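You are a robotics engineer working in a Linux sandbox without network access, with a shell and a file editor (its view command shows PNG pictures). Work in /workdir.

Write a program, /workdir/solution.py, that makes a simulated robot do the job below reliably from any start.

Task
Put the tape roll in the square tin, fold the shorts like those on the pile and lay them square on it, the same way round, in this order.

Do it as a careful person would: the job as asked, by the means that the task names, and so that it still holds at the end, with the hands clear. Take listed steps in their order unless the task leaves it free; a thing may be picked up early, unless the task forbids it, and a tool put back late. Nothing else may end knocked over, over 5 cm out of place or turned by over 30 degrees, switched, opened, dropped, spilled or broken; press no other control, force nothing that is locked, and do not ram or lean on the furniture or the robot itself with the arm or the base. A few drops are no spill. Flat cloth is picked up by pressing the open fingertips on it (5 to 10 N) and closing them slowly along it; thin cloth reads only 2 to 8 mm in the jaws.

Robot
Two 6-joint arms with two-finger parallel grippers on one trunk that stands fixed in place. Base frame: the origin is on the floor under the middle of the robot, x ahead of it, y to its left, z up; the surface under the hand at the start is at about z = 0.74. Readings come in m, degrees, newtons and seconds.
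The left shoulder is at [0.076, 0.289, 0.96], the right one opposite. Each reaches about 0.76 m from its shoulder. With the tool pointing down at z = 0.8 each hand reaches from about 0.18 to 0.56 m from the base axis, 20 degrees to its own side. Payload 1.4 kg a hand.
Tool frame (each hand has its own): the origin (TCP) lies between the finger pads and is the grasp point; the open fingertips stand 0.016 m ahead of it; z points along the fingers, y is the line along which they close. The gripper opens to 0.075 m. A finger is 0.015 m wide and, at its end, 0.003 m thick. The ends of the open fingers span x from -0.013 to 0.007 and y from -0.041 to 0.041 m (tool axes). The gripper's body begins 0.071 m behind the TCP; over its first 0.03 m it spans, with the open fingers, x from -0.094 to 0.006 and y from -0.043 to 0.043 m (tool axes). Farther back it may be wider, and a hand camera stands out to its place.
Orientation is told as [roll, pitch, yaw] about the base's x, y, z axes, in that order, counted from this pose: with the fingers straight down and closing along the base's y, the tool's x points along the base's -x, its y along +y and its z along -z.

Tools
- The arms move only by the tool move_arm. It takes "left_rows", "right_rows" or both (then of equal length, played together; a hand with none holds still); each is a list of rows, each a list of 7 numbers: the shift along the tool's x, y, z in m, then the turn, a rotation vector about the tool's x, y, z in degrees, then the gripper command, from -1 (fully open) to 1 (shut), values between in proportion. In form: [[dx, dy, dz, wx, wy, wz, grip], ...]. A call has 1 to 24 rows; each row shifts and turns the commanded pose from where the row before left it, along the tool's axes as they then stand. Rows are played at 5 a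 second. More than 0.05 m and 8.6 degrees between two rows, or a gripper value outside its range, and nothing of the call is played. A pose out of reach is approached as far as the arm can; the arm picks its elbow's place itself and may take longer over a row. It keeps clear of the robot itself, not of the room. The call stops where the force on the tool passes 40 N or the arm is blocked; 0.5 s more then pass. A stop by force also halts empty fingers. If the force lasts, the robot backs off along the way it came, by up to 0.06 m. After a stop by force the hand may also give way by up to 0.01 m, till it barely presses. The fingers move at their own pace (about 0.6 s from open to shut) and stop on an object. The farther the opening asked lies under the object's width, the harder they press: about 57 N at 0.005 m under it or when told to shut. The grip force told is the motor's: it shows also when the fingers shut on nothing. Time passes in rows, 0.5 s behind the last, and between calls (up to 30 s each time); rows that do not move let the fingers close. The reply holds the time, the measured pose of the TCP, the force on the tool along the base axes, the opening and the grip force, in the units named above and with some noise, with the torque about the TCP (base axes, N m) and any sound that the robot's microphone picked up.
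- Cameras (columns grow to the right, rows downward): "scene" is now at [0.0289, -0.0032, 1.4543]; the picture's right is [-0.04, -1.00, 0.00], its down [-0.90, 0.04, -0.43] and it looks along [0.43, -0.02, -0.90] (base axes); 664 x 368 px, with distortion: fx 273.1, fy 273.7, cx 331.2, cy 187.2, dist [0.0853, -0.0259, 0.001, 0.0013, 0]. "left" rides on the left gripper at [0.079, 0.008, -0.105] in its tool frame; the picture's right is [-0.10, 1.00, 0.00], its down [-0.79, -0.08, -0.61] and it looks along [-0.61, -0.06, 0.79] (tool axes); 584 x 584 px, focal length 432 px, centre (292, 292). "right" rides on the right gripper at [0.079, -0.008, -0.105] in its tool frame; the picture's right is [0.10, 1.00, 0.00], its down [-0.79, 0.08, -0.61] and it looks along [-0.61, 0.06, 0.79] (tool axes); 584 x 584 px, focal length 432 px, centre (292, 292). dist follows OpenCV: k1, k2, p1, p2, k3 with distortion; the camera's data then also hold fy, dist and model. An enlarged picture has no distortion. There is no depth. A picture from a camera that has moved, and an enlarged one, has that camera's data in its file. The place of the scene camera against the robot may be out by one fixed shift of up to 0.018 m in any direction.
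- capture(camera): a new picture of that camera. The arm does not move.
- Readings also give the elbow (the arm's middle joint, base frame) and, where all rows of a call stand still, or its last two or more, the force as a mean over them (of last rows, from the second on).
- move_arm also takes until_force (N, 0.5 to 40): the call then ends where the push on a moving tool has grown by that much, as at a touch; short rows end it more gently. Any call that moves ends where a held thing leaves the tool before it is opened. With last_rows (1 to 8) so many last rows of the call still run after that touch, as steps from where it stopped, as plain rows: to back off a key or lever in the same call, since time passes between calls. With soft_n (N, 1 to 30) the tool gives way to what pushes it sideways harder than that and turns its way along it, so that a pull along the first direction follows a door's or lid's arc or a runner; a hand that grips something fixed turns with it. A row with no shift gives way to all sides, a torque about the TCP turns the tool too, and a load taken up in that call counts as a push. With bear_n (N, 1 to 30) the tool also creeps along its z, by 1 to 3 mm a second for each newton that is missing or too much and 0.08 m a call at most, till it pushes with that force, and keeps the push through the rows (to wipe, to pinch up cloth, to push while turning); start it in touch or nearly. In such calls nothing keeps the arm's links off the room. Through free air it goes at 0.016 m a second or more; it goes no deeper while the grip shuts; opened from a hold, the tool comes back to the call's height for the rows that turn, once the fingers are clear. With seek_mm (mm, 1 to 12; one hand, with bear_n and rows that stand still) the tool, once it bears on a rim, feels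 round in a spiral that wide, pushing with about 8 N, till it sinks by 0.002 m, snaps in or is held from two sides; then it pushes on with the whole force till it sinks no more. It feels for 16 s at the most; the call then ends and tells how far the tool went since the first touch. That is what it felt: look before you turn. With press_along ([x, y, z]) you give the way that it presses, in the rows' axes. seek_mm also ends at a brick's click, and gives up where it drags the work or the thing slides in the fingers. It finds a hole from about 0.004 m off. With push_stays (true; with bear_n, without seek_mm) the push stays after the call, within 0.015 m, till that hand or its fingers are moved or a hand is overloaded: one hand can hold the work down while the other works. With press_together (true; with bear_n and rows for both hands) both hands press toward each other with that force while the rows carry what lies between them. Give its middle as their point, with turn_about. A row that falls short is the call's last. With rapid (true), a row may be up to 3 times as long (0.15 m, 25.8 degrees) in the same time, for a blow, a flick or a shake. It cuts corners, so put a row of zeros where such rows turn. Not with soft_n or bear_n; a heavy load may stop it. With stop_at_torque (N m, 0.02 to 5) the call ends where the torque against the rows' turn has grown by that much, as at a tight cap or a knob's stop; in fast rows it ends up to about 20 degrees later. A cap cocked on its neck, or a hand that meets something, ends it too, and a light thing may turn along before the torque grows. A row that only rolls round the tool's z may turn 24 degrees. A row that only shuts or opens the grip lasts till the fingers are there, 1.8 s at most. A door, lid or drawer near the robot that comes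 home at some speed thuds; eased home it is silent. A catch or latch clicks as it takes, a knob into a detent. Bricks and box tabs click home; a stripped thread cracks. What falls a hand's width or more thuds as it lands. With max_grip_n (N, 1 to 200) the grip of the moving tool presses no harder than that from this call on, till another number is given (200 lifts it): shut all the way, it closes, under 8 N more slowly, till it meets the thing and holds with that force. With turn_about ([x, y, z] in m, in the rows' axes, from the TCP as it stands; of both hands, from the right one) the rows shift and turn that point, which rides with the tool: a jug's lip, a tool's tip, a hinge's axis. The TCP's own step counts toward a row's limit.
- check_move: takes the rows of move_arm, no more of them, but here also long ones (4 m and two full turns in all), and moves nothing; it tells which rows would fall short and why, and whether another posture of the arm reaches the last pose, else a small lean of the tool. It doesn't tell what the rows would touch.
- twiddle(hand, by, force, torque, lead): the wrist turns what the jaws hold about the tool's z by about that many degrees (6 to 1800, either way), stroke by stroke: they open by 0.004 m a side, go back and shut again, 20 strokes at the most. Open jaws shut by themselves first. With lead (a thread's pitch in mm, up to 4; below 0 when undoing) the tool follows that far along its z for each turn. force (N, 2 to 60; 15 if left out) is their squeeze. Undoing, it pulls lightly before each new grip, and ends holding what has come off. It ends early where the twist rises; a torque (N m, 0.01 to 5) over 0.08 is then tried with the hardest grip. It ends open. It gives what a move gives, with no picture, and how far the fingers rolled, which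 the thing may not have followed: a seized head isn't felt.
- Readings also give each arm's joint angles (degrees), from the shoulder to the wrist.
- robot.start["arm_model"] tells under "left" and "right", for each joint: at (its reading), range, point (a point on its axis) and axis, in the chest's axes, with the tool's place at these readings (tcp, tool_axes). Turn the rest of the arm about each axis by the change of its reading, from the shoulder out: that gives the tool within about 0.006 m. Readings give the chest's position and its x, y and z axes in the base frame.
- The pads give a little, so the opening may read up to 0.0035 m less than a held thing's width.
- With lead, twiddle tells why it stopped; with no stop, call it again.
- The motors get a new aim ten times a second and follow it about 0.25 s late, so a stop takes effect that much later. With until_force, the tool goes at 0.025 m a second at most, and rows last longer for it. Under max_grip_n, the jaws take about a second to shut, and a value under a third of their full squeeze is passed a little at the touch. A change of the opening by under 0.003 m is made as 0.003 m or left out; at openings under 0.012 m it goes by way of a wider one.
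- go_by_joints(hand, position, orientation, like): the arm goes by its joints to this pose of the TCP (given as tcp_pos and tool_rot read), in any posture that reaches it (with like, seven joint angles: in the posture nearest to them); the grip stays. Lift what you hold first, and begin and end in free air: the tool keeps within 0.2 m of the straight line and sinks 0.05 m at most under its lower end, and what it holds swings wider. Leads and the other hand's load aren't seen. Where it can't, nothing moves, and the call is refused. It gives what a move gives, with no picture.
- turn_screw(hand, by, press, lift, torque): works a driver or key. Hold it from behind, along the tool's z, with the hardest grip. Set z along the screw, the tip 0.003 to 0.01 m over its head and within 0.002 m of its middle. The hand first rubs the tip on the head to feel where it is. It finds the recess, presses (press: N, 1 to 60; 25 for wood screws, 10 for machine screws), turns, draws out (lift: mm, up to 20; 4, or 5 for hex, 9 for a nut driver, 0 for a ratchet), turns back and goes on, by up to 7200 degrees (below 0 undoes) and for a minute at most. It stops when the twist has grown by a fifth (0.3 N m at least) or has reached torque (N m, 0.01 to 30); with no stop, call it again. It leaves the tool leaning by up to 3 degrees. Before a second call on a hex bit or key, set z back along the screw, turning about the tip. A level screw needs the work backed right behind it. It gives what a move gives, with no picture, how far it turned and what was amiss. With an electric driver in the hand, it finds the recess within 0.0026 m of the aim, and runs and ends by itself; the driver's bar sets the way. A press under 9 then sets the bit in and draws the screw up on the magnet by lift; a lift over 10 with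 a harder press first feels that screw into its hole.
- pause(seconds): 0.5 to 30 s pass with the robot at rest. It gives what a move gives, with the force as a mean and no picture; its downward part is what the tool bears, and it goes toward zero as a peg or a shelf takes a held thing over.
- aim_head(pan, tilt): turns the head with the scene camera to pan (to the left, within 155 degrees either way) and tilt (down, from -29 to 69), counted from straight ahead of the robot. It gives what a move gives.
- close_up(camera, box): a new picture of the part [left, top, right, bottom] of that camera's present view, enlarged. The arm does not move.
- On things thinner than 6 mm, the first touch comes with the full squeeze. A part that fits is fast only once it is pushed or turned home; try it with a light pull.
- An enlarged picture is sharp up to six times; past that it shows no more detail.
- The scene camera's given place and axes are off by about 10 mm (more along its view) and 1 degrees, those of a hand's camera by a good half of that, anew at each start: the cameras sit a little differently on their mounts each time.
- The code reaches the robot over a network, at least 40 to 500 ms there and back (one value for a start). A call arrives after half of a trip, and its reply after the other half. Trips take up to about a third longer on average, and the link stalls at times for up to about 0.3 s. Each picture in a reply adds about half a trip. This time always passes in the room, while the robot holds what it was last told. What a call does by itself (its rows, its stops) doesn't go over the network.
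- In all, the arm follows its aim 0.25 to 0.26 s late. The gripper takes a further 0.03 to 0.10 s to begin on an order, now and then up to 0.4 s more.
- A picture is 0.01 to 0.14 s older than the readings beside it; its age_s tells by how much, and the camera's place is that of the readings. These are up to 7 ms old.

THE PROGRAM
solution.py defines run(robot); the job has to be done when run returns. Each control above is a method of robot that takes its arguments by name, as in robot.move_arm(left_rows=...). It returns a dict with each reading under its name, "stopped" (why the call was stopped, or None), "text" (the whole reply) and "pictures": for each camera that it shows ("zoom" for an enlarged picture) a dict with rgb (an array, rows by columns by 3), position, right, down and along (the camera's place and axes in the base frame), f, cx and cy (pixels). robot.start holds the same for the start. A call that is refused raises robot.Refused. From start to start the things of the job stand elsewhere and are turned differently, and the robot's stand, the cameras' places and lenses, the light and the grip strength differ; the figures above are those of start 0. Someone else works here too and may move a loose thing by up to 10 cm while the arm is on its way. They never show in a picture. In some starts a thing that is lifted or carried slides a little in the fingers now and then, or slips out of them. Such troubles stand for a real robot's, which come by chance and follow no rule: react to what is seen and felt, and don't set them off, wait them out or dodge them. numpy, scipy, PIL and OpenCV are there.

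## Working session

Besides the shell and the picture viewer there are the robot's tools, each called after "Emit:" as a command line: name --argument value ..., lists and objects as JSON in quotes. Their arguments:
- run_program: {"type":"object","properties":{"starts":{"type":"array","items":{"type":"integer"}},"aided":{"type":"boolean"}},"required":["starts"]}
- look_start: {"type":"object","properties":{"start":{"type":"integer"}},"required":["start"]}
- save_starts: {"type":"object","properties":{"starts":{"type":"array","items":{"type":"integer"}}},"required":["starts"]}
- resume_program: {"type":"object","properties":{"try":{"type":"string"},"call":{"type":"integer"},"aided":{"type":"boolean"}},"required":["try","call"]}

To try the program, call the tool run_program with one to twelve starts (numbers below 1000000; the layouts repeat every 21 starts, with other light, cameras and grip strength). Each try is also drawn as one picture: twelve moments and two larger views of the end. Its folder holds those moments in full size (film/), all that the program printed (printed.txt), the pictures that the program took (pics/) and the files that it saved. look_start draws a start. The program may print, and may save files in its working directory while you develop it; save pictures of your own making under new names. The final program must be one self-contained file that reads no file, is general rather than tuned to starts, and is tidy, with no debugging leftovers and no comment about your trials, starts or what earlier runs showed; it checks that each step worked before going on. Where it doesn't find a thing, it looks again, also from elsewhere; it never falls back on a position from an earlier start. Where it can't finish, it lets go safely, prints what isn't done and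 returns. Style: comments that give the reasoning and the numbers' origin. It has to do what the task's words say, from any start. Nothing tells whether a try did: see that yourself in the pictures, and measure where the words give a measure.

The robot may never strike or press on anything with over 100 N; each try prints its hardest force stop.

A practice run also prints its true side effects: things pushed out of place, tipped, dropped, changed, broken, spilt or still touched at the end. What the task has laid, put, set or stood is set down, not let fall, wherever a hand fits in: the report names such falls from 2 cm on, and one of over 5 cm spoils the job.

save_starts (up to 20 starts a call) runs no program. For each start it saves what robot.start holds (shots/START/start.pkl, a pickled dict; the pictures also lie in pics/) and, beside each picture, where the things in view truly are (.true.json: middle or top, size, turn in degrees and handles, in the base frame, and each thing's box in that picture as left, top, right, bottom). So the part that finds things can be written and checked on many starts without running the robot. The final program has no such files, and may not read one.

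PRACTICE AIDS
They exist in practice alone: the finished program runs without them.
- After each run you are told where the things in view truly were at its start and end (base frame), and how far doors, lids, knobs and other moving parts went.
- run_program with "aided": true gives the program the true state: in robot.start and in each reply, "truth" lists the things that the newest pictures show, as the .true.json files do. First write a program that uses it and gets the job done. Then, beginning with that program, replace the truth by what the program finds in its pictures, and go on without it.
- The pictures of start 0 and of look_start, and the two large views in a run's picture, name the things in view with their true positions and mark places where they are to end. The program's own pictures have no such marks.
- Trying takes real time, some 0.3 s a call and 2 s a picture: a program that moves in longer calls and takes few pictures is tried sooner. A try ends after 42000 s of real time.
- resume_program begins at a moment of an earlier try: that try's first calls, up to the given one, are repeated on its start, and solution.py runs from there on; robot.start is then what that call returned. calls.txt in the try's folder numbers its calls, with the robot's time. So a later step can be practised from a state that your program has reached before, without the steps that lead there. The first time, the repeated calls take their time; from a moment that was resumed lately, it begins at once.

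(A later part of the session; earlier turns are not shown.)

View /workdir/m0.png

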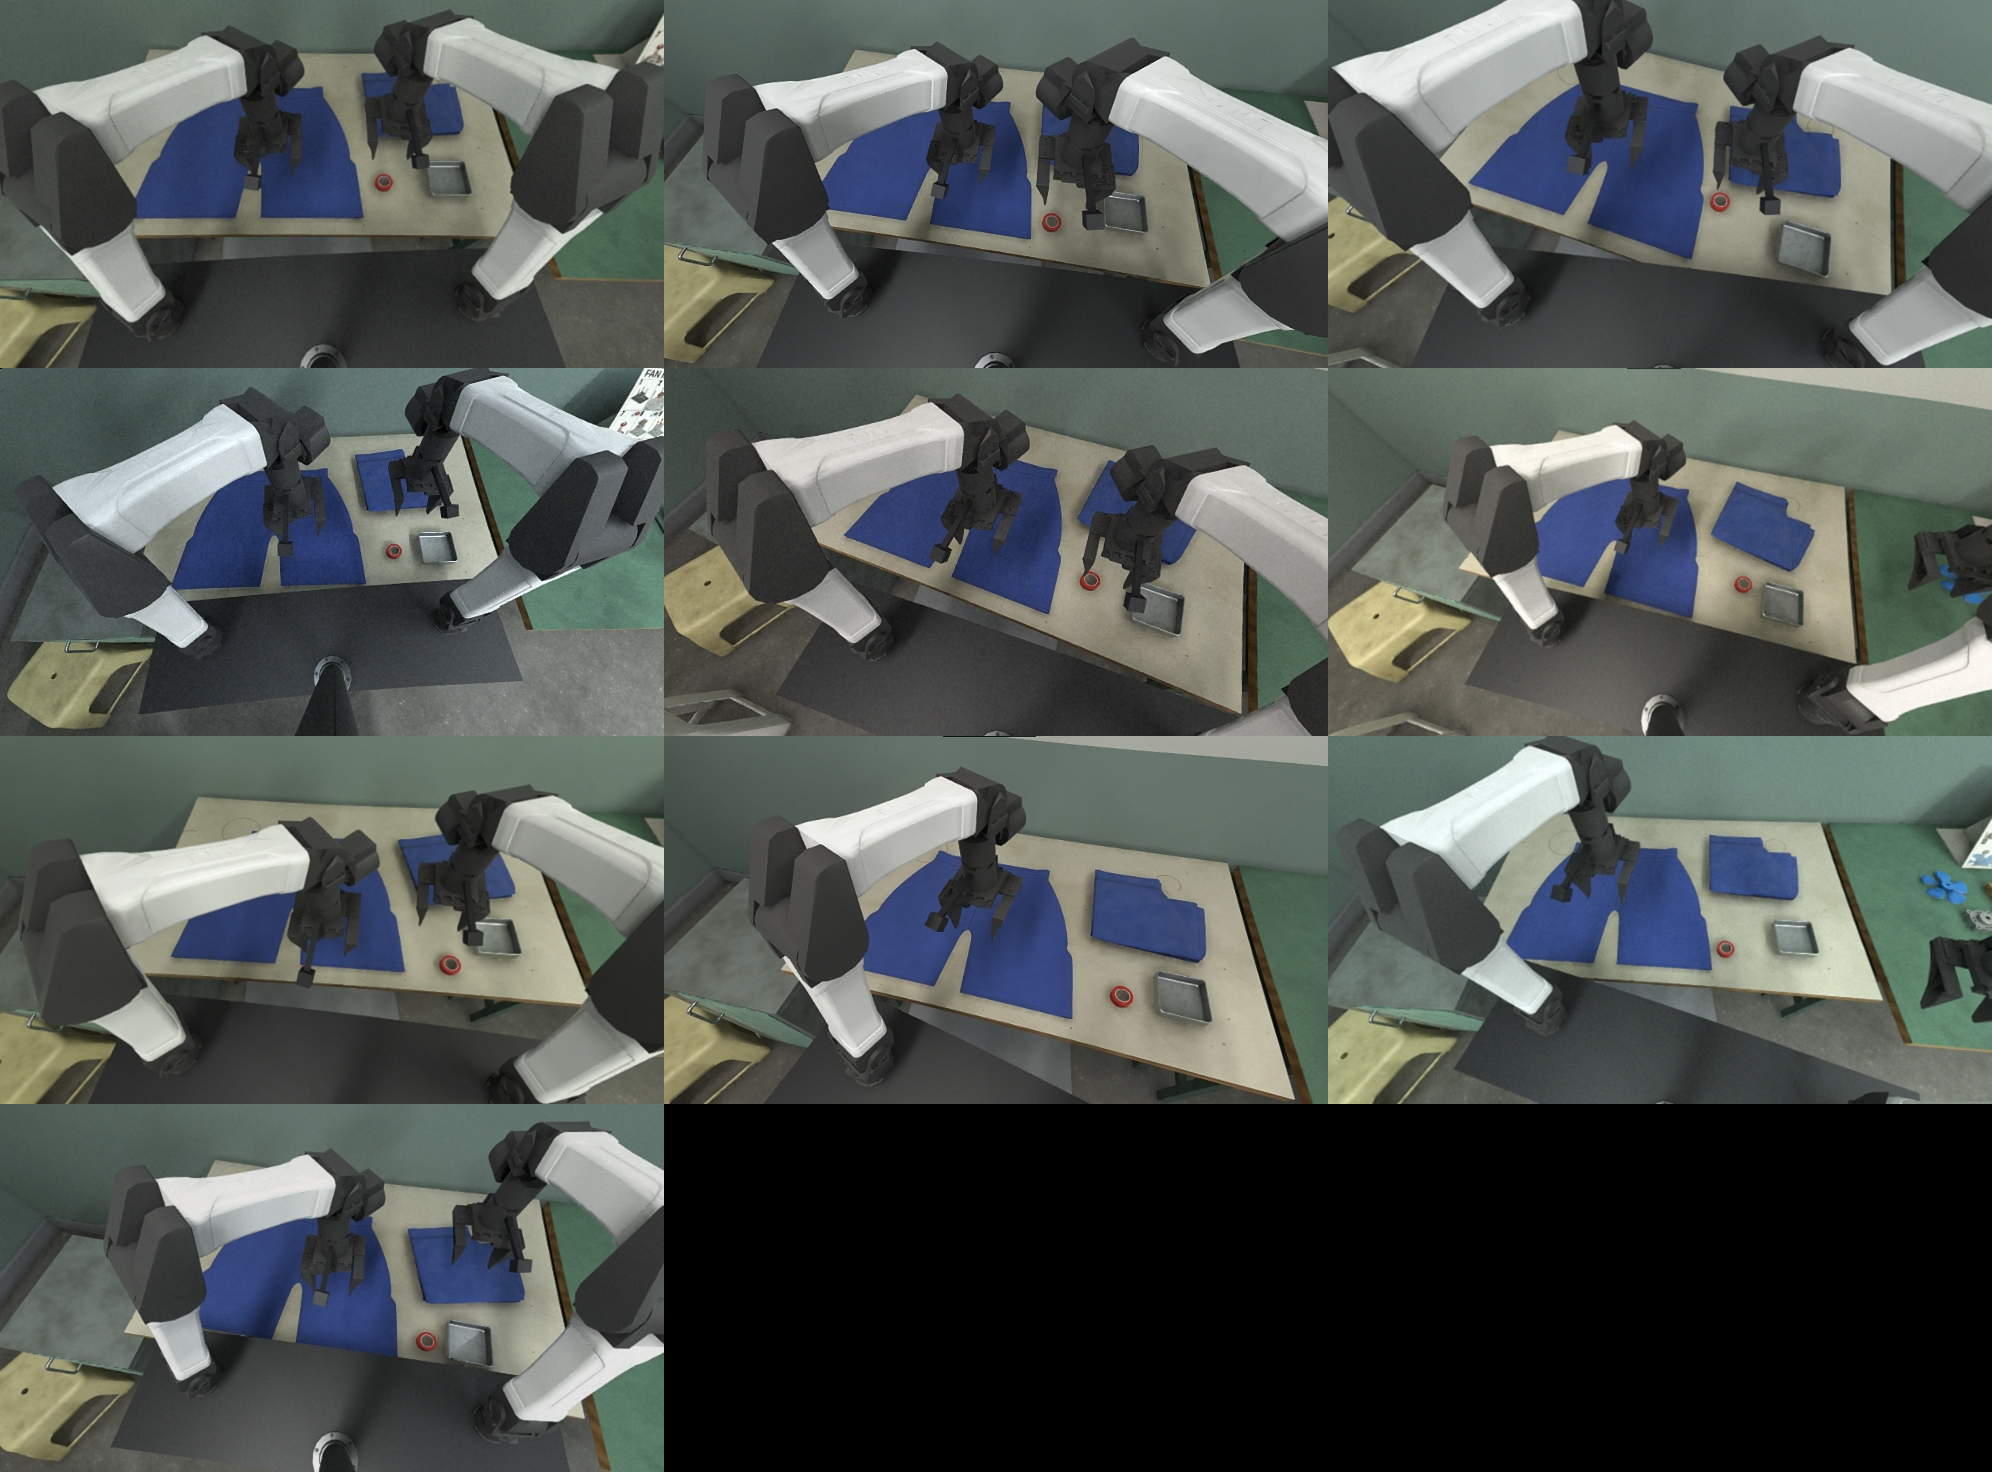

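View /workdir/m1.png

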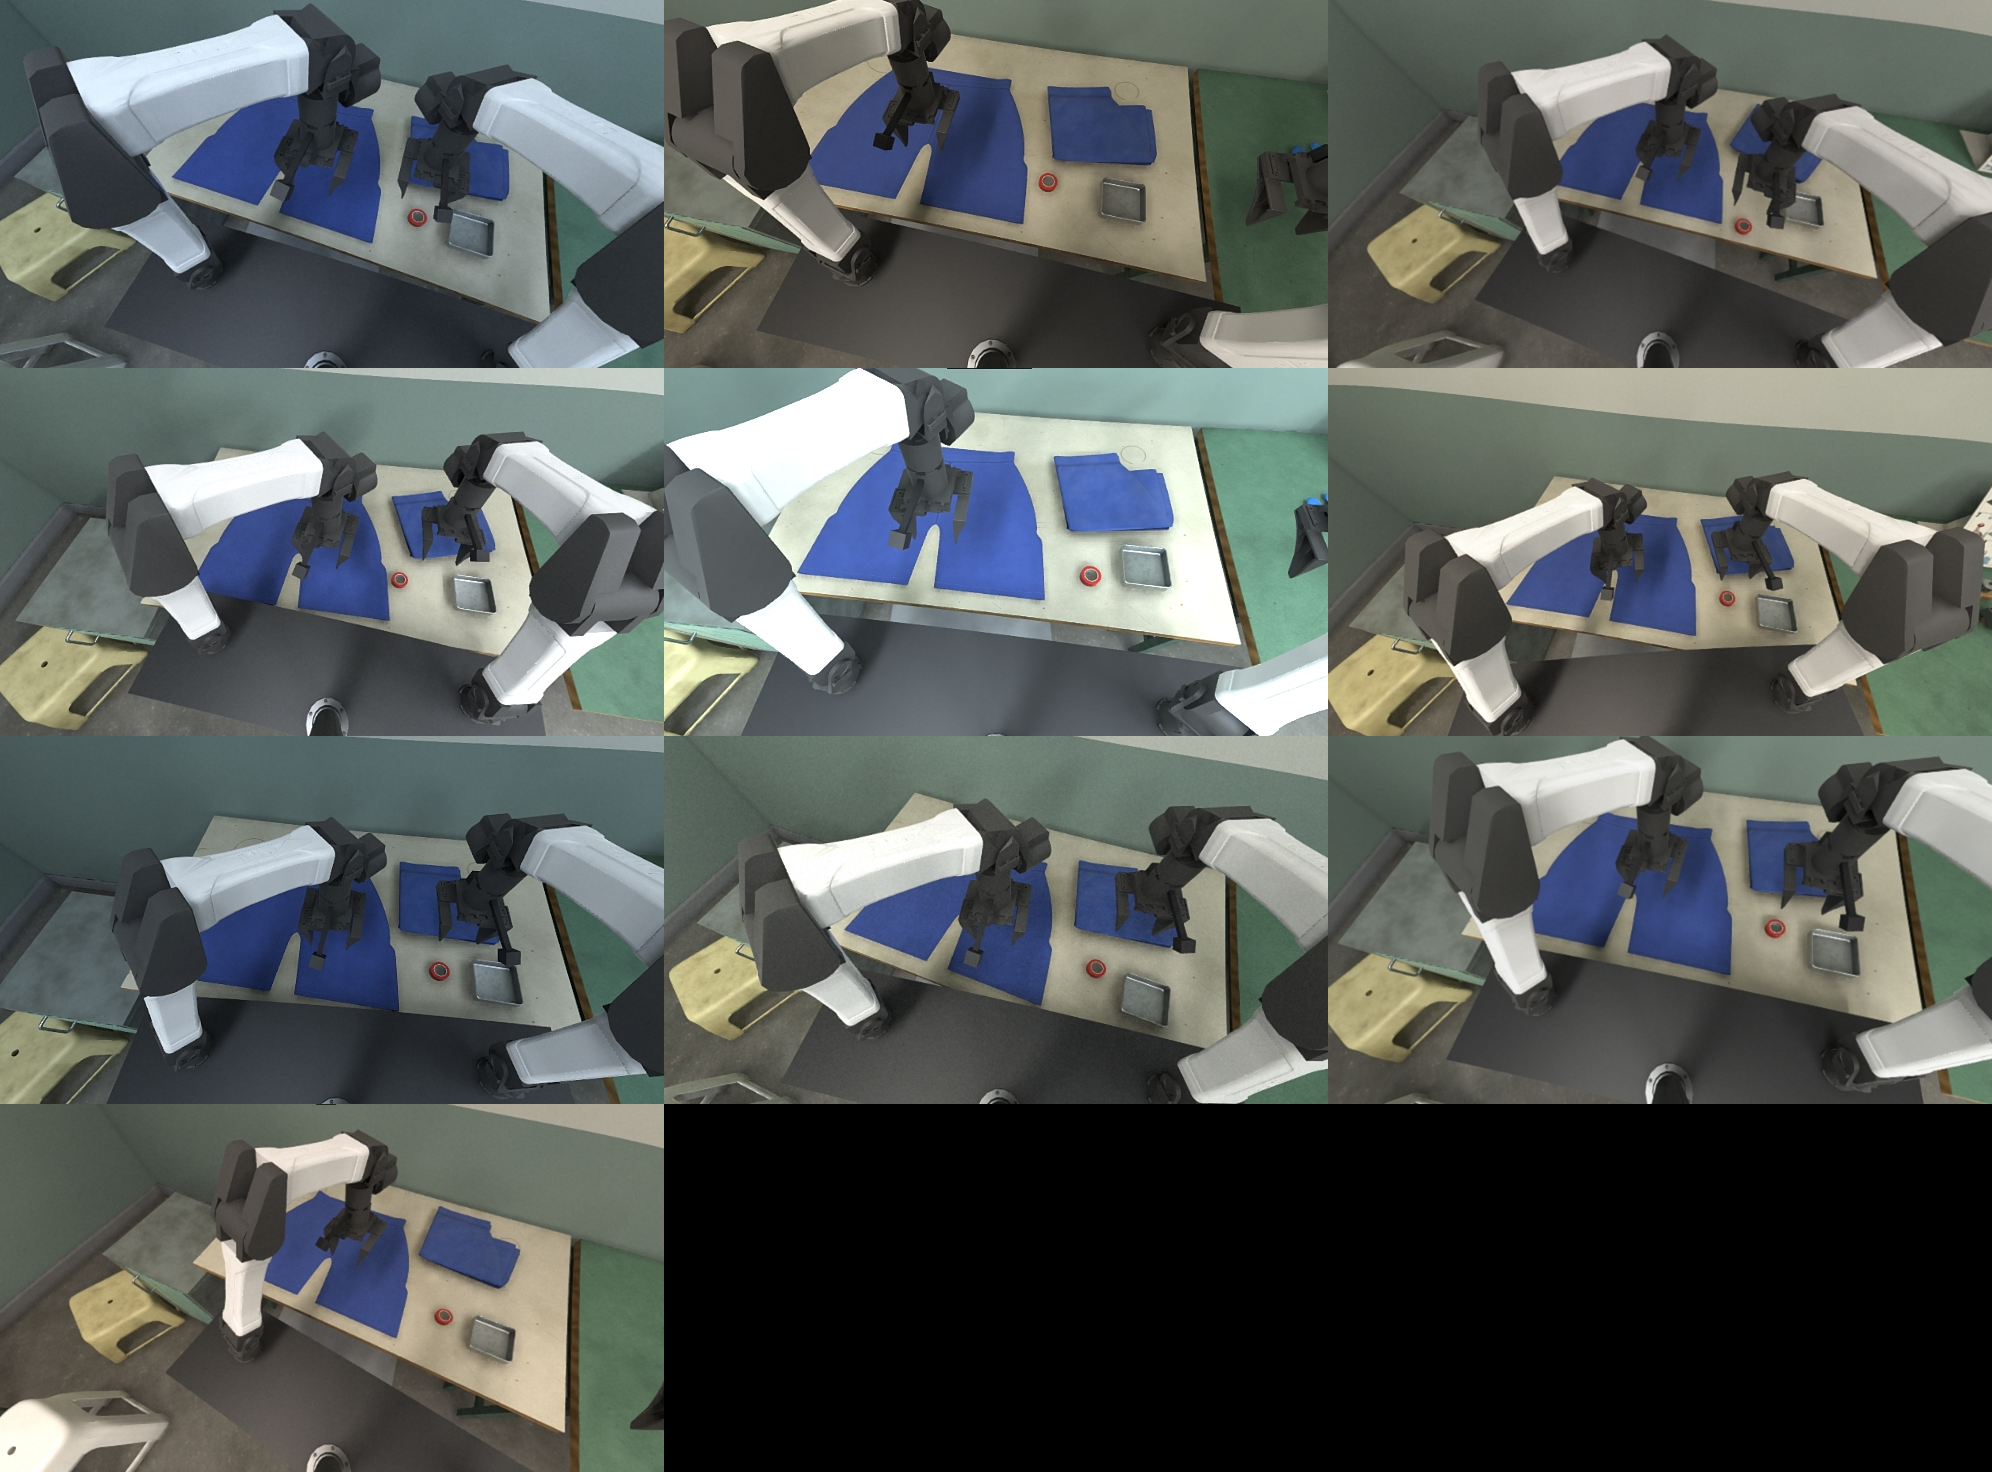

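```bash
cd /workdir; python3 -c "
import json,pickle
for i in range(20):
    t=json.load(open(f'shots/{i}/pics/000_scene.true.json'))['things']
    s=pickle.load(open(f'shots/{i}/start.pkl','rb'))
    print('---',i,s['left_tcp_pos'],s['left_tool_rot'],s['right_tcp_pos'],s['right_tool_rot'],s['head pan, tilt'],s['chest position'],s['pictures']['scene']['position'],s['pictures']['scene']['f'])
    for x in t:
        x=dict(x); x.pop('box',None); x.pop('own_corners',None);x.pop('tilt',None)
        if x['name']=='tin': continue
        print('   ',*[f'{v}' for k,v in x.items()])
"
python3 -c "
from PIL import Image
a=Image.open('shots/14/pics/000_scene.png').crop((360,60,540,240)).resize((900,900),Image.LANCZOS)
b=Image.open('shots/7/pics/000_scene.png').crop((400,110,580,290)).resize((900,900),Image.LANCZOS)
im=Image.new('RGB',(1800,900)); im.paste(a,(0,0)); im.paste(b,(900,0)); im.save('z.png')"
```

```text
--- 0 [0.3209, 0.0889, 0.9537] [-0.5, -0.1, -0.2] [0.354, -0.1694, 0.9532] [0.1, 0.7, -0.1] [-2.4, 64.8] [-0.0, 0.0, 0.9601] [ 0.0289 -0.0032  1.4543] 273.1
    tape roll [0.384, -0.188, 0.749] [0.05, 0.05, 0.019] -75.0 [0.74, 0.759]
    blue work shorts [0.534, 0.186, 0.743] [[0.784, 0.368, 0.751], [0.312, 0.514, 0.747], [0.281, -0.119, 0.746], [0.765, -0.025, 0.747]] 0.758 1.0 [0.776, 0.174, 0.742]
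    square tin [0.383, -0.368, 0.755] [0.11, 0.11, 0.03] -93.0 [0.74, 0.77]
    folded work shorts [0.675, -0.322, 0.764] [0.317, 0.278, 0.016] -88.0 [0.756, 0.772]
    folded work shorts [0.669, -0.332, 0.748] [0.317, 0.278, 0.016] -90.0 [0.737, 0.758]
--- 1 [0.3109, 0.1169, 0.9534] [-0.4, 0.2, -0.1] [0.2559, -0.0925, 1.0029] [0.6, -0.1, 0.2] [6.4, 62.4] [0.0001, 0.0, 0.96] [0.0327 0.0088 1.4575] 271.1
    tape roll [0.308, -0.116, 0.749] [0.05, 0.05, 0.019] 5.0 [0.74, 0.759]
    blue work shorts [0.507, 0.245, 0.743] [[0.756, 0.429, 0.751], [0.283, 0.572, 0.747], [0.256, -0.061, 0.746], [0.74, 0.037, 0.747]] 0.758 1.0 [0.749, 0.235, 0.742]
    square tin [0.36, -0.309, 0.755] [0.11, 0.11, 0.03] -92.0 [0.74, 0.77]
    folded work shorts [0.621, -0.229, 0.764] [0.317, 0.278, 0.016] -90.0 [0.756, 0.772]
--- 2 [0.3053, 0.1334, 1.0056] [-0.5, 0.0, -0.1] [0.3127, -0.1107, 0.9531] [0.3, 0.3, 0.2] [5.8, 63.8] [-0.0001, -0.0001, 0.9602] [0.0304 0.0077 1.4556] 281.5
    tape roll [0.365, -0.108, 0.749] [0.05, 0.05, 0.019] -81.0 [0.74, 0.759]
    blue work shorts [0.507, 0.214, 0.743] [[0.785, 0.351, 0.751], [0.345, 0.576, 0.747], [0.205, -0.043, 0.746], [0.699, -0.033, 0.747]] 0.758 1.0 [0.743, 0.161, 0.742]
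    square tin [0.263, -0.305, 0.755] [0.11, 0.11, 0.03] -103.0 [0.74, 0.77]
    folded work shorts [0.55, -0.284, 0.764] [0.317, 0.278, 0.016] -90.0 [0.756, 0.772]
    folded work shorts [0.546, -0.289, 0.748] [0.317, 0.278, 0.016] -93.0 [0.737, 0.758]
--- 3 [0.2665, 0.0537, 1.0072] [-0.5, 0.1, -0.3] [0.3181, -0.2322, 0.9795] [0.5, -0.1, -0.1] [-4.8, 68.4] [-0.0, 0.0, 0.9599] [ 0.0222 -0.0058  1.4497] 220.8
    tape roll [0.3, -0.24, 0.749] [0.05, 0.05, 0.019] 80.0 [0.74, 0.759]
    blue work shorts [0.451, 0.173, 0.743] [[0.703, 0.354, 0.751], [0.231, 0.503, 0.747], [0.197, -0.131, 0.746], [0.682, -0.038, 0.747]] 0.758 1.0 [0.693, 0.16, 0.742]
    square tin [0.298, -0.38, 0.755] [0.11, 0.11, 0.03] -93.0 [0.74, 0.77]
    folded work shorts [0.597, -0.317, 0.764] [0.317, 0.278, 0.016] -87.0 [0.756, 0.772]
    folded work shorts [0.592, -0.326, 0.748] [0.317, 0.278, 0.016] -89.0 [0.737, 0.758]
--- 4 [0.2909, 0.1605, 0.9782] [0.1, 0.6, -0.1] [0.3131, -0.1112, 0.9528] [0.3, 0.3, 0.2] [18.6, 62.9] [0.0, -0.0, 0.9601] [0.0283 0.025  1.4568] 281.4
    tape roll [0.391, -0.119, 0.749] [0.05, 0.05, 0.019] 75.0 [0.74, 0.759]
    blue work shorts [0.524, 0.266, 0.743] [[0.777, 0.446, 0.751], [0.306, 0.597, 0.747], [0.267, -0.036, 0.746], [0.753, 0.053, 0.747]] 0.758 1.0 [0.766, 0.251, 0.742]
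    square tin [0.367, -0.285, 0.755] [0.11, 0.11, 0.03] -93.0 [0.74, 0.77]
    folded work shorts [0.665, -0.221, 0.764] [0.317, 0.278, 0.016] -102.0 [0.756, 0.772]
    folded work shorts [0.658, -0.224, 0.748] [0.317, 0.278, 0.016] -104.0 [0.737, 0.758]
--- 5 [0.3075, 0.1322, 0.9533] [0.3, -0.4, -0.2] [0.3388, -0.5079, 0.9535] [-0.9, -0.1, -0.1] [12.9, 62.7] [0.0, 0.0, 0.9598] [0.0307 0.0176 1.4571] 242.6
    tape roll [0.34, -0.171, 0.749] [0.05, 0.05, 0.019] -3.0 [0.74, 0.759]
    blue work shorts [0.451, 0.271, 0.743] [[0.701, 0.455, 0.751], [0.228, 0.599, 0.747], [0.199, -0.035, 0.746], [0.683, 0.062, 0.747]] 0.758 1.0 [0.693, 0.26, 0.742]
    square tin [0.303, -0.283, 0.755] [0.11, 0.11, 0.03] -93.0 [0.74, 0.77]
    blue fan [0.51, -0.805, 0.748] [0.125, 0.128, 0.016] -93.0 [0.74, 0.756]
    folded work shorts [0.58, -0.226, 0.764] [0.317, 0.278, 0.016] -104.0 [0.756, 0.772]
    folded work shorts [0.576, -0.228, 0.748] [0.317, 0.278, 0.016] -107.0 [0.737, 0.758]
--- 6 [0.2655, 0.0614, 0.9549] [0.5, -0.1, -0.2] [0.3471, -0.1852, 0.9527] [0.3, 0.2, 0.0] [7.3, 61.2] [0.0001, 0.0, 0.96] [0.0345 0.0103 1.4592] 275.7
    tape roll [0.341, -0.273, 0.749] [0.05, 0.05, 0.019] 86.0 [0.74, 0.759]
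    blue work shorts [0.534, 0.17, 0.743] [[0.767, 0.375, 0.751], [0.283, 0.477, 0.747], [0.31, -0.157, 0.746], [0.784, -0.018, 0.747]] 0.758 1.0 [0.776, 0.18, 0.742]
    square tin [0.435, -0.395, 0.755] [0.11, 0.11, 0.03] -88.0 [0.74, 0.77]
    folded work shorts [0.683, -0.323, 0.764] [0.317, 0.278, 0.016] -74.0 [0.756, 0.772]
    folded work shorts [0.68, -0.328, 0.748] [0.317, 0.278, 0.016] -77.0 [0.737, 0.758]
--- 7 [0.3262, 0.2199, 0.9967] [-0.5, 0.1, 0.0] [0.357, -0.4781, 0.9534] [-0.9, -0.3, -0.2] [23.0, 54.6] [-0.0, -0.0, 0.96] [0.0383 0.0358 1.469 ] 300.1
    tape roll [0.437, -0.116, 0.749] [0.05, 0.05, 0.019] -74.0 [0.74, 0.759]
    blue work shorts [0.512, 0.333, 0.743] [[0.713, 0.568, 0.751], [0.22, 0.602, 0.747], [0.334, -0.022, 0.746], [0.785, 0.181, 0.747]] 0.758 1.0 [0.749, 0.376, 0.742]
    square tin [0.491, -0.24, 0.755] [0.11, 0.11, 0.03] -80.0 [0.74, 0.77]
--- 8 [0.3058, 0.2472, 1.022] [-0.5, 0.4, -0.1] [0.2886, -0.4189, 0.9786] [-0.5, 0.4, -0.1] [17.7, 60.2] [0.0, 0.0001, 0.96] [0.0329 0.0251 1.4605] 255.1
    tape roll [0.397, -0.055, 0.749] [0.05, 0.05, 0.019] 12.0 [0.74, 0.759]
    blue work shorts [0.477, 0.333, 0.743] [[0.665, 0.579, 0.751], [0.17, 0.584, 0.747], [0.322, -0.032, 0.746], [0.759, 0.198, 0.747]] 0.758 1.0 [0.712, 0.39, 0.742]
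    square tin [0.491, -0.241, 0.755] [0.11, 0.11, 0.03] -76.0 [0.74, 0.77]
--- 9 [0.2681, 0.0422, 0.954] [-0.6, 0.2, -0.2] [0.3778, -0.2552, 0.9532] [-0.3, -0.3, 0.0] [8.0, 64.3] [0.0, -0.0001, 0.9599] [0.0292 0.0106 1.4549] 258.0
    tape roll [0.24, -0.218, 0.749] [0.05, 0.05, 0.019] -35.0 [0.74, 0.759]
    blue work shorts [0.425, 0.165, 0.743] [[0.673, 0.349, 0.751], [0.2, 0.491, 0.747], [0.174, -0.143, 0.746], [0.658, -0.043, 0.747]] 0.758 1.0 [0.666, 0.155, 0.742]
    folded work shorts [0.508, -0.341, 0.764] [0.317, 0.278, 0.016] -79.0 [0.756, 0.772]
    square tin [0.25, -0.324, 0.755] [0.11, 0.11, 0.03] -4.0 [0.74, 0.77]
    folded work shorts [0.504, -0.346, 0.748] [0.317, 0.278, 0.016] -81.0 [0.737, 0.758]
--- 10 [0.2482, 0.1109, 1.0193] [-0.4, 0.2, -0.1] [0.3188, -0.1006, 0.9537] [-0.1, -0.4, 0.2] [16.2, 62.3] [0.0, -0.0001, 0.9601] [0.0301 0.0222 1.4576] 254.2
    tape roll [0.368, -0.15, 0.749] [0.05, 0.05, 0.019] -148.0 [0.74, 0.759]
    blue work shorts [0.509, 0.264, 0.743] [[0.757, 0.449, 0.751], [0.284, 0.591, 0.747], [0.258, -0.043, 0.746], [0.742, 0.056, 0.747]] 0.758 1.0 [0.75, 0.254, 0.742]
    square tin [0.363, -0.29, 0.755] [0.11, 0.11, 0.03] -92.0 [0.74, 0.77]
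    folded work shorts [0.617, -0.246, 0.764] [0.317, 0.278, 0.016] -84.0 [0.756, 0.772]
    folded work shorts [0.612, -0.254, 0.748] [0.317, 0.278, 0.016] -86.0 [0.737, 0.758]
--- 11 [0.3193, 0.2337, 0.9524] [-0.1, -0.4, 0.1] [0.2879, -0.4239, 0.9758] [-0.7, 0.0, -0.2] [12.7, 64.5] [0.0001, 0.0, 0.9601] [0.0277 0.0166 1.4547] 284.2
    tape roll [0.395, -0.055, 0.749] [0.05, 0.05, 0.019] 36.0 [0.74, 0.759]
    blue work shorts [0.493, 0.312, 0.743] [[0.73, 0.511, 0.751], [0.248, 0.623, 0.747], [0.262, -0.011, 0.746], [0.739, 0.119, 0.747]] 0.758 1.0 [0.735, 0.317, 0.742]
    square tin [0.382, -0.251, 0.755] [0.11, 0.11, 0.03] -89.0 [0.74, 0.77]
--- 12 [0.3121, 0.115, 0.996] [-0.4, 0.1, -0.2] [0.3136, -0.111, 0.9533] [0.6, 0.0, 0.0] [18.9, 61.6] [-0.0001, -0.0001, 0.9599] [0.0302 0.026  1.4586] 224.7
    tape roll [0.346, -0.155, 0.749] [0.05, 0.05, 0.019] 104.0 [0.74, 0.759]
    blue work shorts [0.543, 0.247, 0.743] [[0.766, 0.462, 0.751], [0.278, 0.542, 0.747], [0.334, -0.09, 0.746], [0.801, 0.07, 0.747]] 0.758 1.0 [0.784, 0.268, 0.742]
    square tin [0.469, -0.322, 0.755] [0.11, 0.11, 0.03] -85.0 [0.74, 0.77]
--- 13 [0.2603, 0.0777, 0.9805] [-0.6, 0.1, -0.2] [0.3491, -0.1824, 0.9516] [0.6, 0.1, 0.1] [11.6, 62.4] [0.0002, -0.0, 0.96] [0.0316 0.0159 1.4575] 235.7
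    tape roll [0.353, -0.149, 0.749] [0.05, 0.05, 0.019] -175.0 [0.74, 0.759]
    blue work shorts [0.431, 0.203, 0.743] [[0.656, 0.416, 0.751], [0.169, 0.501, 0.747], [0.219, -0.132, 0.746], [0.688, 0.024, 0.747]] 0.758 1.0 [0.672, 0.222, 0.742]
    square tin [0.352, -0.365, 0.755] [0.11, 0.11, 0.03] -85.0 [0.74, 0.77]
    folded work shorts [0.61, -0.281, 0.764] [0.317, 0.278, 0.016] -69.0 [0.756, 0.772]
    folded work shorts [0.605, -0.285, 0.748] [0.317, 0.278, 0.016] -72.0 [0.737, 0.758]
--- 14 [0.2979, 0.1506, 0.993] [-0.6, -0.1, 0.1] [0.3196, -0.5304, 0.9548] [-0.7, -0.2, -0.2] [7.5, 62.6] [-0.0001, -0.0001, 0.96] [0.0321 0.0103 1.4572] 299.5
    tape roll [0.359, -0.195, 0.749] [0.05, 0.05, 0.019] -101.0 [0.74, 0.759]
    blue work shorts [0.52, 0.234, 0.743] [[0.761, 0.429, 0.751], [0.282, 0.551, 0.747], [0.282, -0.083, 0.746], [0.762, 0.036, 0.747]] 0.758 1.0 [0.762, 0.234, 0.742]
    square tin [0.397, -0.326, 0.755] [0.11, 0.11, 0.03] -90.0 [0.74, 0.77]
--- 15 [0.3258, 0.0786, 0.953] [0.3, -0.3, 0.2] [0.3204, -0.2293, 0.953] [0.5, -0.1, 0.0] [-3.4, 57.5] [0.0001, -0.0001, 0.96] [ 0.0411 -0.0053  1.4646] 224.9
    tape roll [0.337, -0.26, 0.749] [0.05, 0.05, 0.019] 36.0 [0.74, 0.759]
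    blue work shorts [0.525, 0.119, 0.743] [[0.804, 0.254, 0.751], [0.366, 0.482, 0.747], [0.221, -0.136, 0.746], [0.715, -0.129, 0.747]] 0.758 1.0 [0.761, 0.064, 0.742]
    square tin [0.278, -0.398, 0.755] [0.11, 0.11, 0.03] -103.0 [0.74, 0.77]
    folded work shorts [0.564, -0.389, 0.764] [0.317, 0.278, 0.016] -85.0 [0.756, 0.772]
    folded work shorts [0.557, -0.39, 0.748] [0.317, 0.278, 0.016] -88.0 [0.737, 0.758]
--- 16 [0.2721, 0.0321, 0.9542] [-0.1, -0.6, -0.2] [0.3095, -0.2437, 0.9525] [0.4, 0.1, -0.1] [5.3, 61.7] [0.0001, 0.0, 0.96] [0.0341 0.0073 1.4585] 265.2
    tape roll [0.304, -0.264, 0.749] [0.05, 0.05, 0.019] 5.0 [0.74, 0.759]
    blue work shorts [0.449, 0.148, 0.743] [[0.704, 0.324, 0.751], [0.236, 0.483, 0.747], [0.188, -0.15, 0.746], [0.675, -0.068, 0.747]] 0.758 1.0 [0.69, 0.13, 0.742]
    square tin [0.284, -0.401, 0.755] [0.11, 0.11, 0.03] -94.0 [0.74, 0.77]
    folded work shorts [0.541, -0.319, 0.764] [0.317, 0.278, 0.016] -93.0 [0.756, 0.772]
    folded work shorts [0.532, -0.333, 0.748] [0.317, 0.278, 0.016] -96.0 [0.737, 0.758]
--- 17 [0.2591, 0.0841, 0.9906] [0.8, 0.4, -0.1] [0.3588, -0.2246, 0.9526] [0.2, 0.2, 0.0] [12.4, 62.7] [-0.0001, 0.0001, 0.9601] [0.0308 0.0169 1.4571] 260.1
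    tape roll [0.328, -0.203, 0.749] [0.05, 0.05, 0.019] -157.0 [0.74, 0.759]
    blue work shorts [0.478, 0.21, 0.743] [[0.747, 0.365, 0.751], [0.293, 0.561, 0.747], [0.193, -0.065, 0.746], [0.685, -0.024, 0.747]] 0.758 1.0 [0.717, 0.172, 0.742]
    square tin [0.268, -0.323, 0.755] [0.11, 0.11, 0.03] -99.0 [0.74, 0.77]
    folded work shorts [0.573, -0.285, 0.764] [0.317, 0.278, 0.016] -89.0 [0.756, 0.772]
    folded work shorts [0.569, -0.292, 0.748] [0.317, 0.278, 0.016] -92.0 [0.737, 0.758]
--- 18 [0.3147, 0.1113, 0.9539] [-0.8, -0.4, -0.1] [0.3351, -0.2059, 0.953] [0.3, 0.2, 0.0] [11.2, 64.8] [0.0001, 0.0001, 0.96] [0.0276 0.0145 1.4543] 264.5
    tape roll [0.376, -0.219, 0.749] [0.05, 0.05, 0.019] -78.0 [0.74, 0.759]
    blue work shorts [0.466, 0.198, 0.743] [[0.711, 0.388, 0.751], [0.235, 0.52, 0.747], [0.222, -0.114, 0.746], [0.704, -0.005, 0.747]] 0.758 1.0 [0.708, 0.193, 0.742]
    square tin [0.332, -0.359, 0.755] [0.11, 0.11, 0.03] -91.0 [0.74, 0.77]
    folded work shorts [0.629, -0.282, 0.764] [0.317, 0.278, 0.016] -83.0 [0.756, 0.772]
    folded work shorts [0.625, -0.29, 0.748] [0.317, 0.278, 0.016] -85.0 [0.737, 0.758]
--- 19 [0.3746, 0.1924, 0.9536] [-0.5, -0.1, 0.0] [0.2816, -0.4365, 0.9928] [-0.7, 0.0, -0.2] [30.2, 62.5] [-0.0, 0.0, 0.96] [0.0224 0.0397 1.4574] 239.6
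    tape roll [0.459, -0.12, 0.749] [0.05, 0.05, 0.019] 123.0 [0.74, 0.759]
    blue work shorts [0.532, 0.313, 0.743] [[0.756, 0.527, 0.751], [0.268, 0.609, 0.747], [0.321, -0.023, 0.746], [0.789, 0.135, 0.747]] 0.758 1.0 [0.773, 0.333, 0.742]
    square tin [0.455, -0.255, 0.755] [0.11, 0.11, 0.03] -85.0 [0.74, 0.77]
```

View /workdir/z.png

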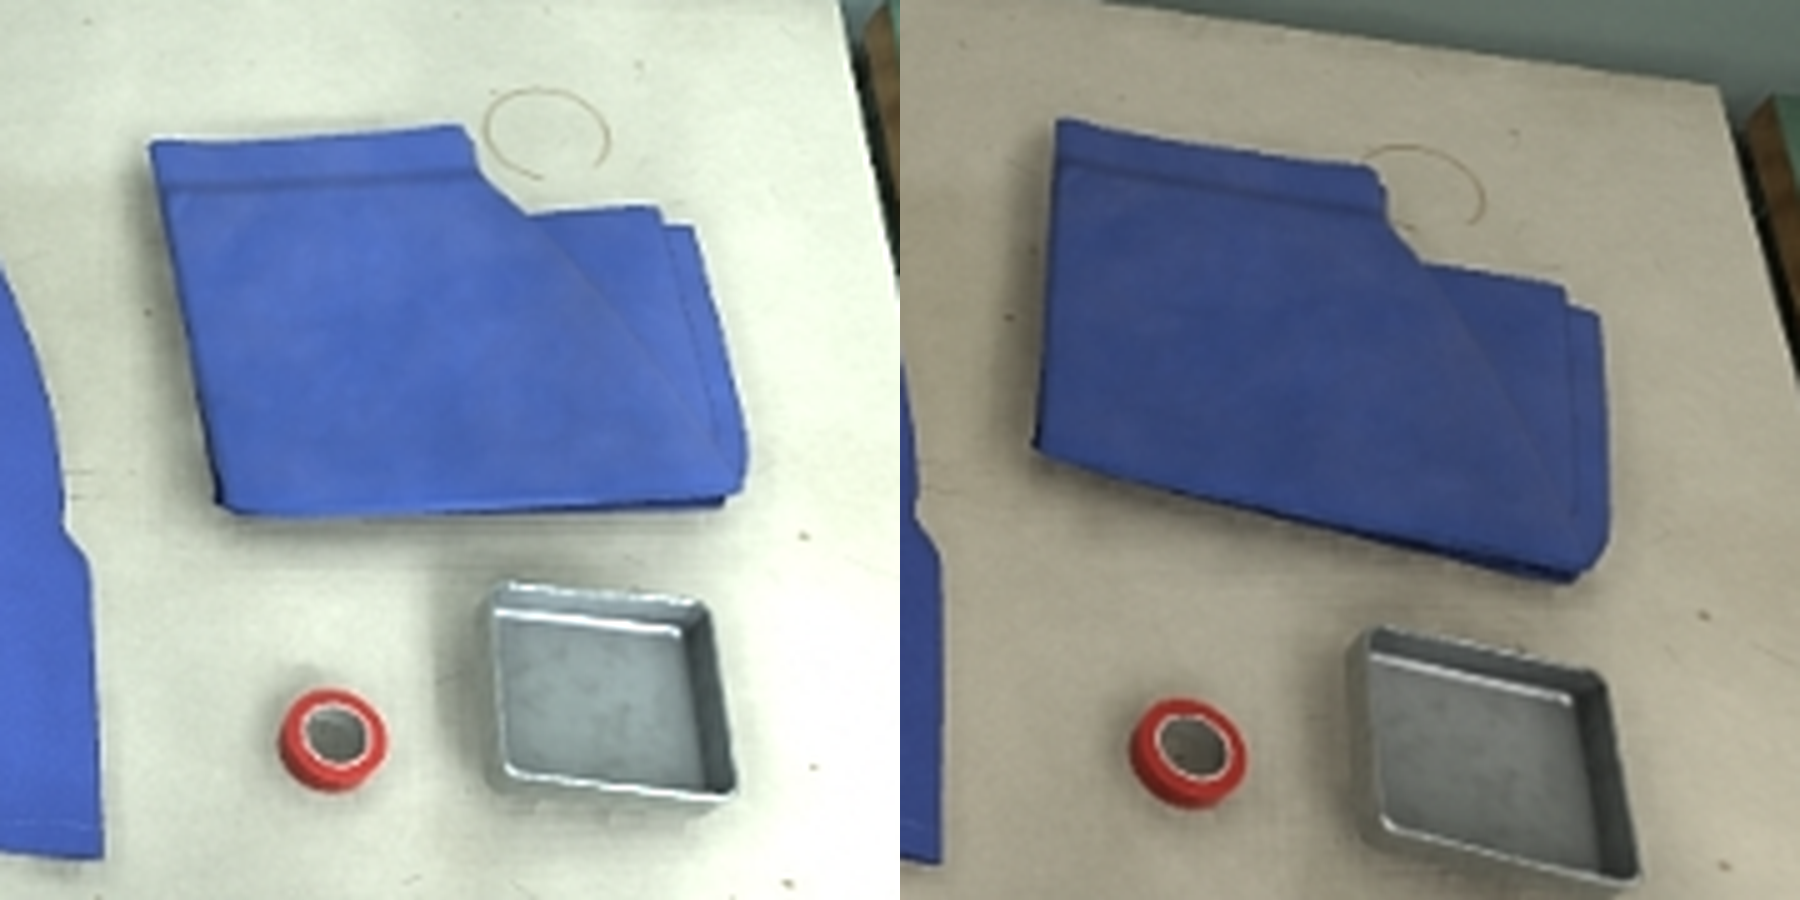

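```bash
mkdir -p /workdir/dev; cd /workdir/dev; cat > kin.py <<'EOF'
import numpy as np, pickle
from scipy.spatial.transform import Rotation as Rot
s=pickle.load(open('../shots/0/start.pkl','rb'))
for side in ('left','right'):
    m=s['arm_model'][side]
    P=np.array(m['point']);A=np.array(m['axis']);q0=np.array(m['at'])
    def fk(q):
        R=np.eye(3);t=np.zeros(3);pts=[];ax=[]
        for i in range(7):
            pts.append(R@P[i]+t);ax.append(R@A[i])
            if i==2: continue
            r=Rot.from_rotvec(A[i]/np.linalg.norm(A[i])*np.radians(q[i]-q0[i])).as_matrix()
            t=R@(P[i]-r@P[i])+t;R=R@r
        return np.array(pts),np.array(ax),R@np.array(m['tcp'])+t,R@np.array(m['tool_axes']).T
    np.set_printoptions(precision=4,suppress=True)
    for q in ([0,0,0,90,0,90,0],[0,0,0,90,90,90,0]):
        pts,ax,tcp,T=fk(q)
        print(side,q);print(np.c_[pts,ax]);print(tcp);print(T)
EOF
python3 kin.py; cd ..; python3 -c "
import json,pickle
for i in range(20):
    for c in ('scene','left','right'):
        t=json.load(open(f'shots/{i}/pics/000_{c}.true.json'))['things']
        p=[(x['centre'],x['yaw']) for x in t if x['name'].startswith('folded')]
        if p: print(i,c,p);break
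"
```

```text
left [0, 0, 0, 90, 0, 90, 0]
[[ 0.06    0.3    -0.0409  0.      0.     -1.    ]
 [ 0.0801  0.3     0.      0.      1.      0.    ]
 [ 0.0801  0.3     0.      0.      0.      0.    ]
 [ 0.08    0.3     0.264   0.      1.      0.    ]
 [ 0.325   0.3     0.324   0.      1.     -0.    ]
 [ 0.399   0.3     0.3635  0.0001 -0.      1.    ]
 [ 0.4343  0.3     0.324  -1.      0.0001  0.0001]]
[0.5653 0.3001 0.28  ]
[[-0.      0.0001  1.    ]
 [ 0.0001  1.     -0.0001]
 [-1.      0.0001 -0.0001]]
left [0, 0, 0, 90, 90, 90, 0]
[[ 0.06    0.3    -0.0409  0.      0.     -1.    ]
 [ 0.0801  0.3     0.      0.      1.      0.    ]
 [ 0.0801  0.3     0.      0.      0.      0.    ]
 [ 0.08    0.3     0.264   0.      1.      0.    ]
 [ 0.325   0.3     0.324   0.      1.     -0.    ]
 [ 0.3645  0.3     0.2499  1.     -0.     -0.0001]
 [ 0.325   0.3     0.2147  0.0001  0.      1.    ]]
[0.2809 0.3001 0.0836]
[[-1.      0.0001 -0.0001]
 [ 0.0001  1.     -0.    ]
 [ 0.     -0.     -1.    ]]
right [0, 0, 0, 90, 0, 90, 0]
[[ 0.06   -0.3    -0.0409  0.      0.      1.    ]
 [ 0.08   -0.3     0.      0.      1.      0.    ]
 [ 0.08   -0.3     0.      0.      0.      0.    ]
 [ 0.08   -0.3     0.2639  0.      1.      0.    ]
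 [ 0.325  -0.3     0.324   0.      1.      0.    ]
 [ 0.3989 -0.3     0.3635  0.     -0.     -1.    ]
 [ 0.4343 -0.3     0.324   1.     -0.0001 -0.    ]]
[ 0.5653 -0.3     0.2801]
[[-0.      0.0001  1.    ]
 [-0.      1.     -0.0001]
 [-1.      0.0001 -0.    ]]
right [0, 0, 0, 90, 90, 90, 0]
[[ 0.06   -0.3    -0.0409  0.      0.      1.    ]
 [ 0.08   -0.3     0.      0.      1.      0.    ]
 [ 0.08   -0.3     0.      0.      0.      0.    ]
 [ 0.08   -0.3     0.2639  0.      1.      0.    ]
 [ 0.325  -0.3     0.324   0.      1.      0.    ]
 [ 0.3645 -0.3     0.25   -1.      0.     -0.    ]
 [ 0.325  -0.3     0.2147 -0.     -0.0001 -1.    ]]
[ 0.281  -0.3     0.0837]
[[-1.      0.0001 -0.    ]
 [ 0.      1.     -0.0001]
 [ 0.     -0.0001 -1.    ]]
0 scene [([0.675, -0.322, 0.764], -88.0), ([0.669, -0.332, 0.748], -90.0)]
1 scene [([0.621, -0.229, 0.764], -90.0)]
2 scene [([0.55, -0.284, 0.764], -90.0), ([0.546, -0.289, 0.748], -93.0)]
3 scene [([0.597, -0.317, 0.764], -87.0), ([0.592, -0.326, 0.748], -89.0)]
4 scene [([0.665, -0.221, 0.764], -102.0), ([0.658, -0.224, 0.748], -104.0)]
5 scene [([0.58, -0.226, 0.764], -104.0), ([0.576, -0.228, 0.748], -107.0)]
6 scene [([0.683, -0.323, 0.764], -74.0), ([0.68, -0.328, 0.748], -77.0)]
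9 scene [([0.508, -0.341, 0.764], -79.0), ([0.504, -0.346, 0.748], -81.0)]
10 scene [([0.617, -0.246, 0.764], -84.0), ([0.612, -0.254, 0.748], -86.0)]
13 scene [([0.61, -0.281, 0.764], -69.0), ([0.605, -0.285, 0.748], -72.0)]
15 scene [([0.564, -0.389, 0.764], -85.0), ([0.557, -0.39, 0.748], -88.0)]
16 scene [([0.541, -0.319, 0.764], -93.0), ([0.532, -0.333, 0.748], -96.0)]
17 scene [([0.573, -0.285, 0.764], -89.0), ([0.569, -0.292, 0.748], -92.0)]
18 scene [([0.629, -0.282, 0.764], -83.0), ([0.625, -0.29, 0.748], -85.0)]
```

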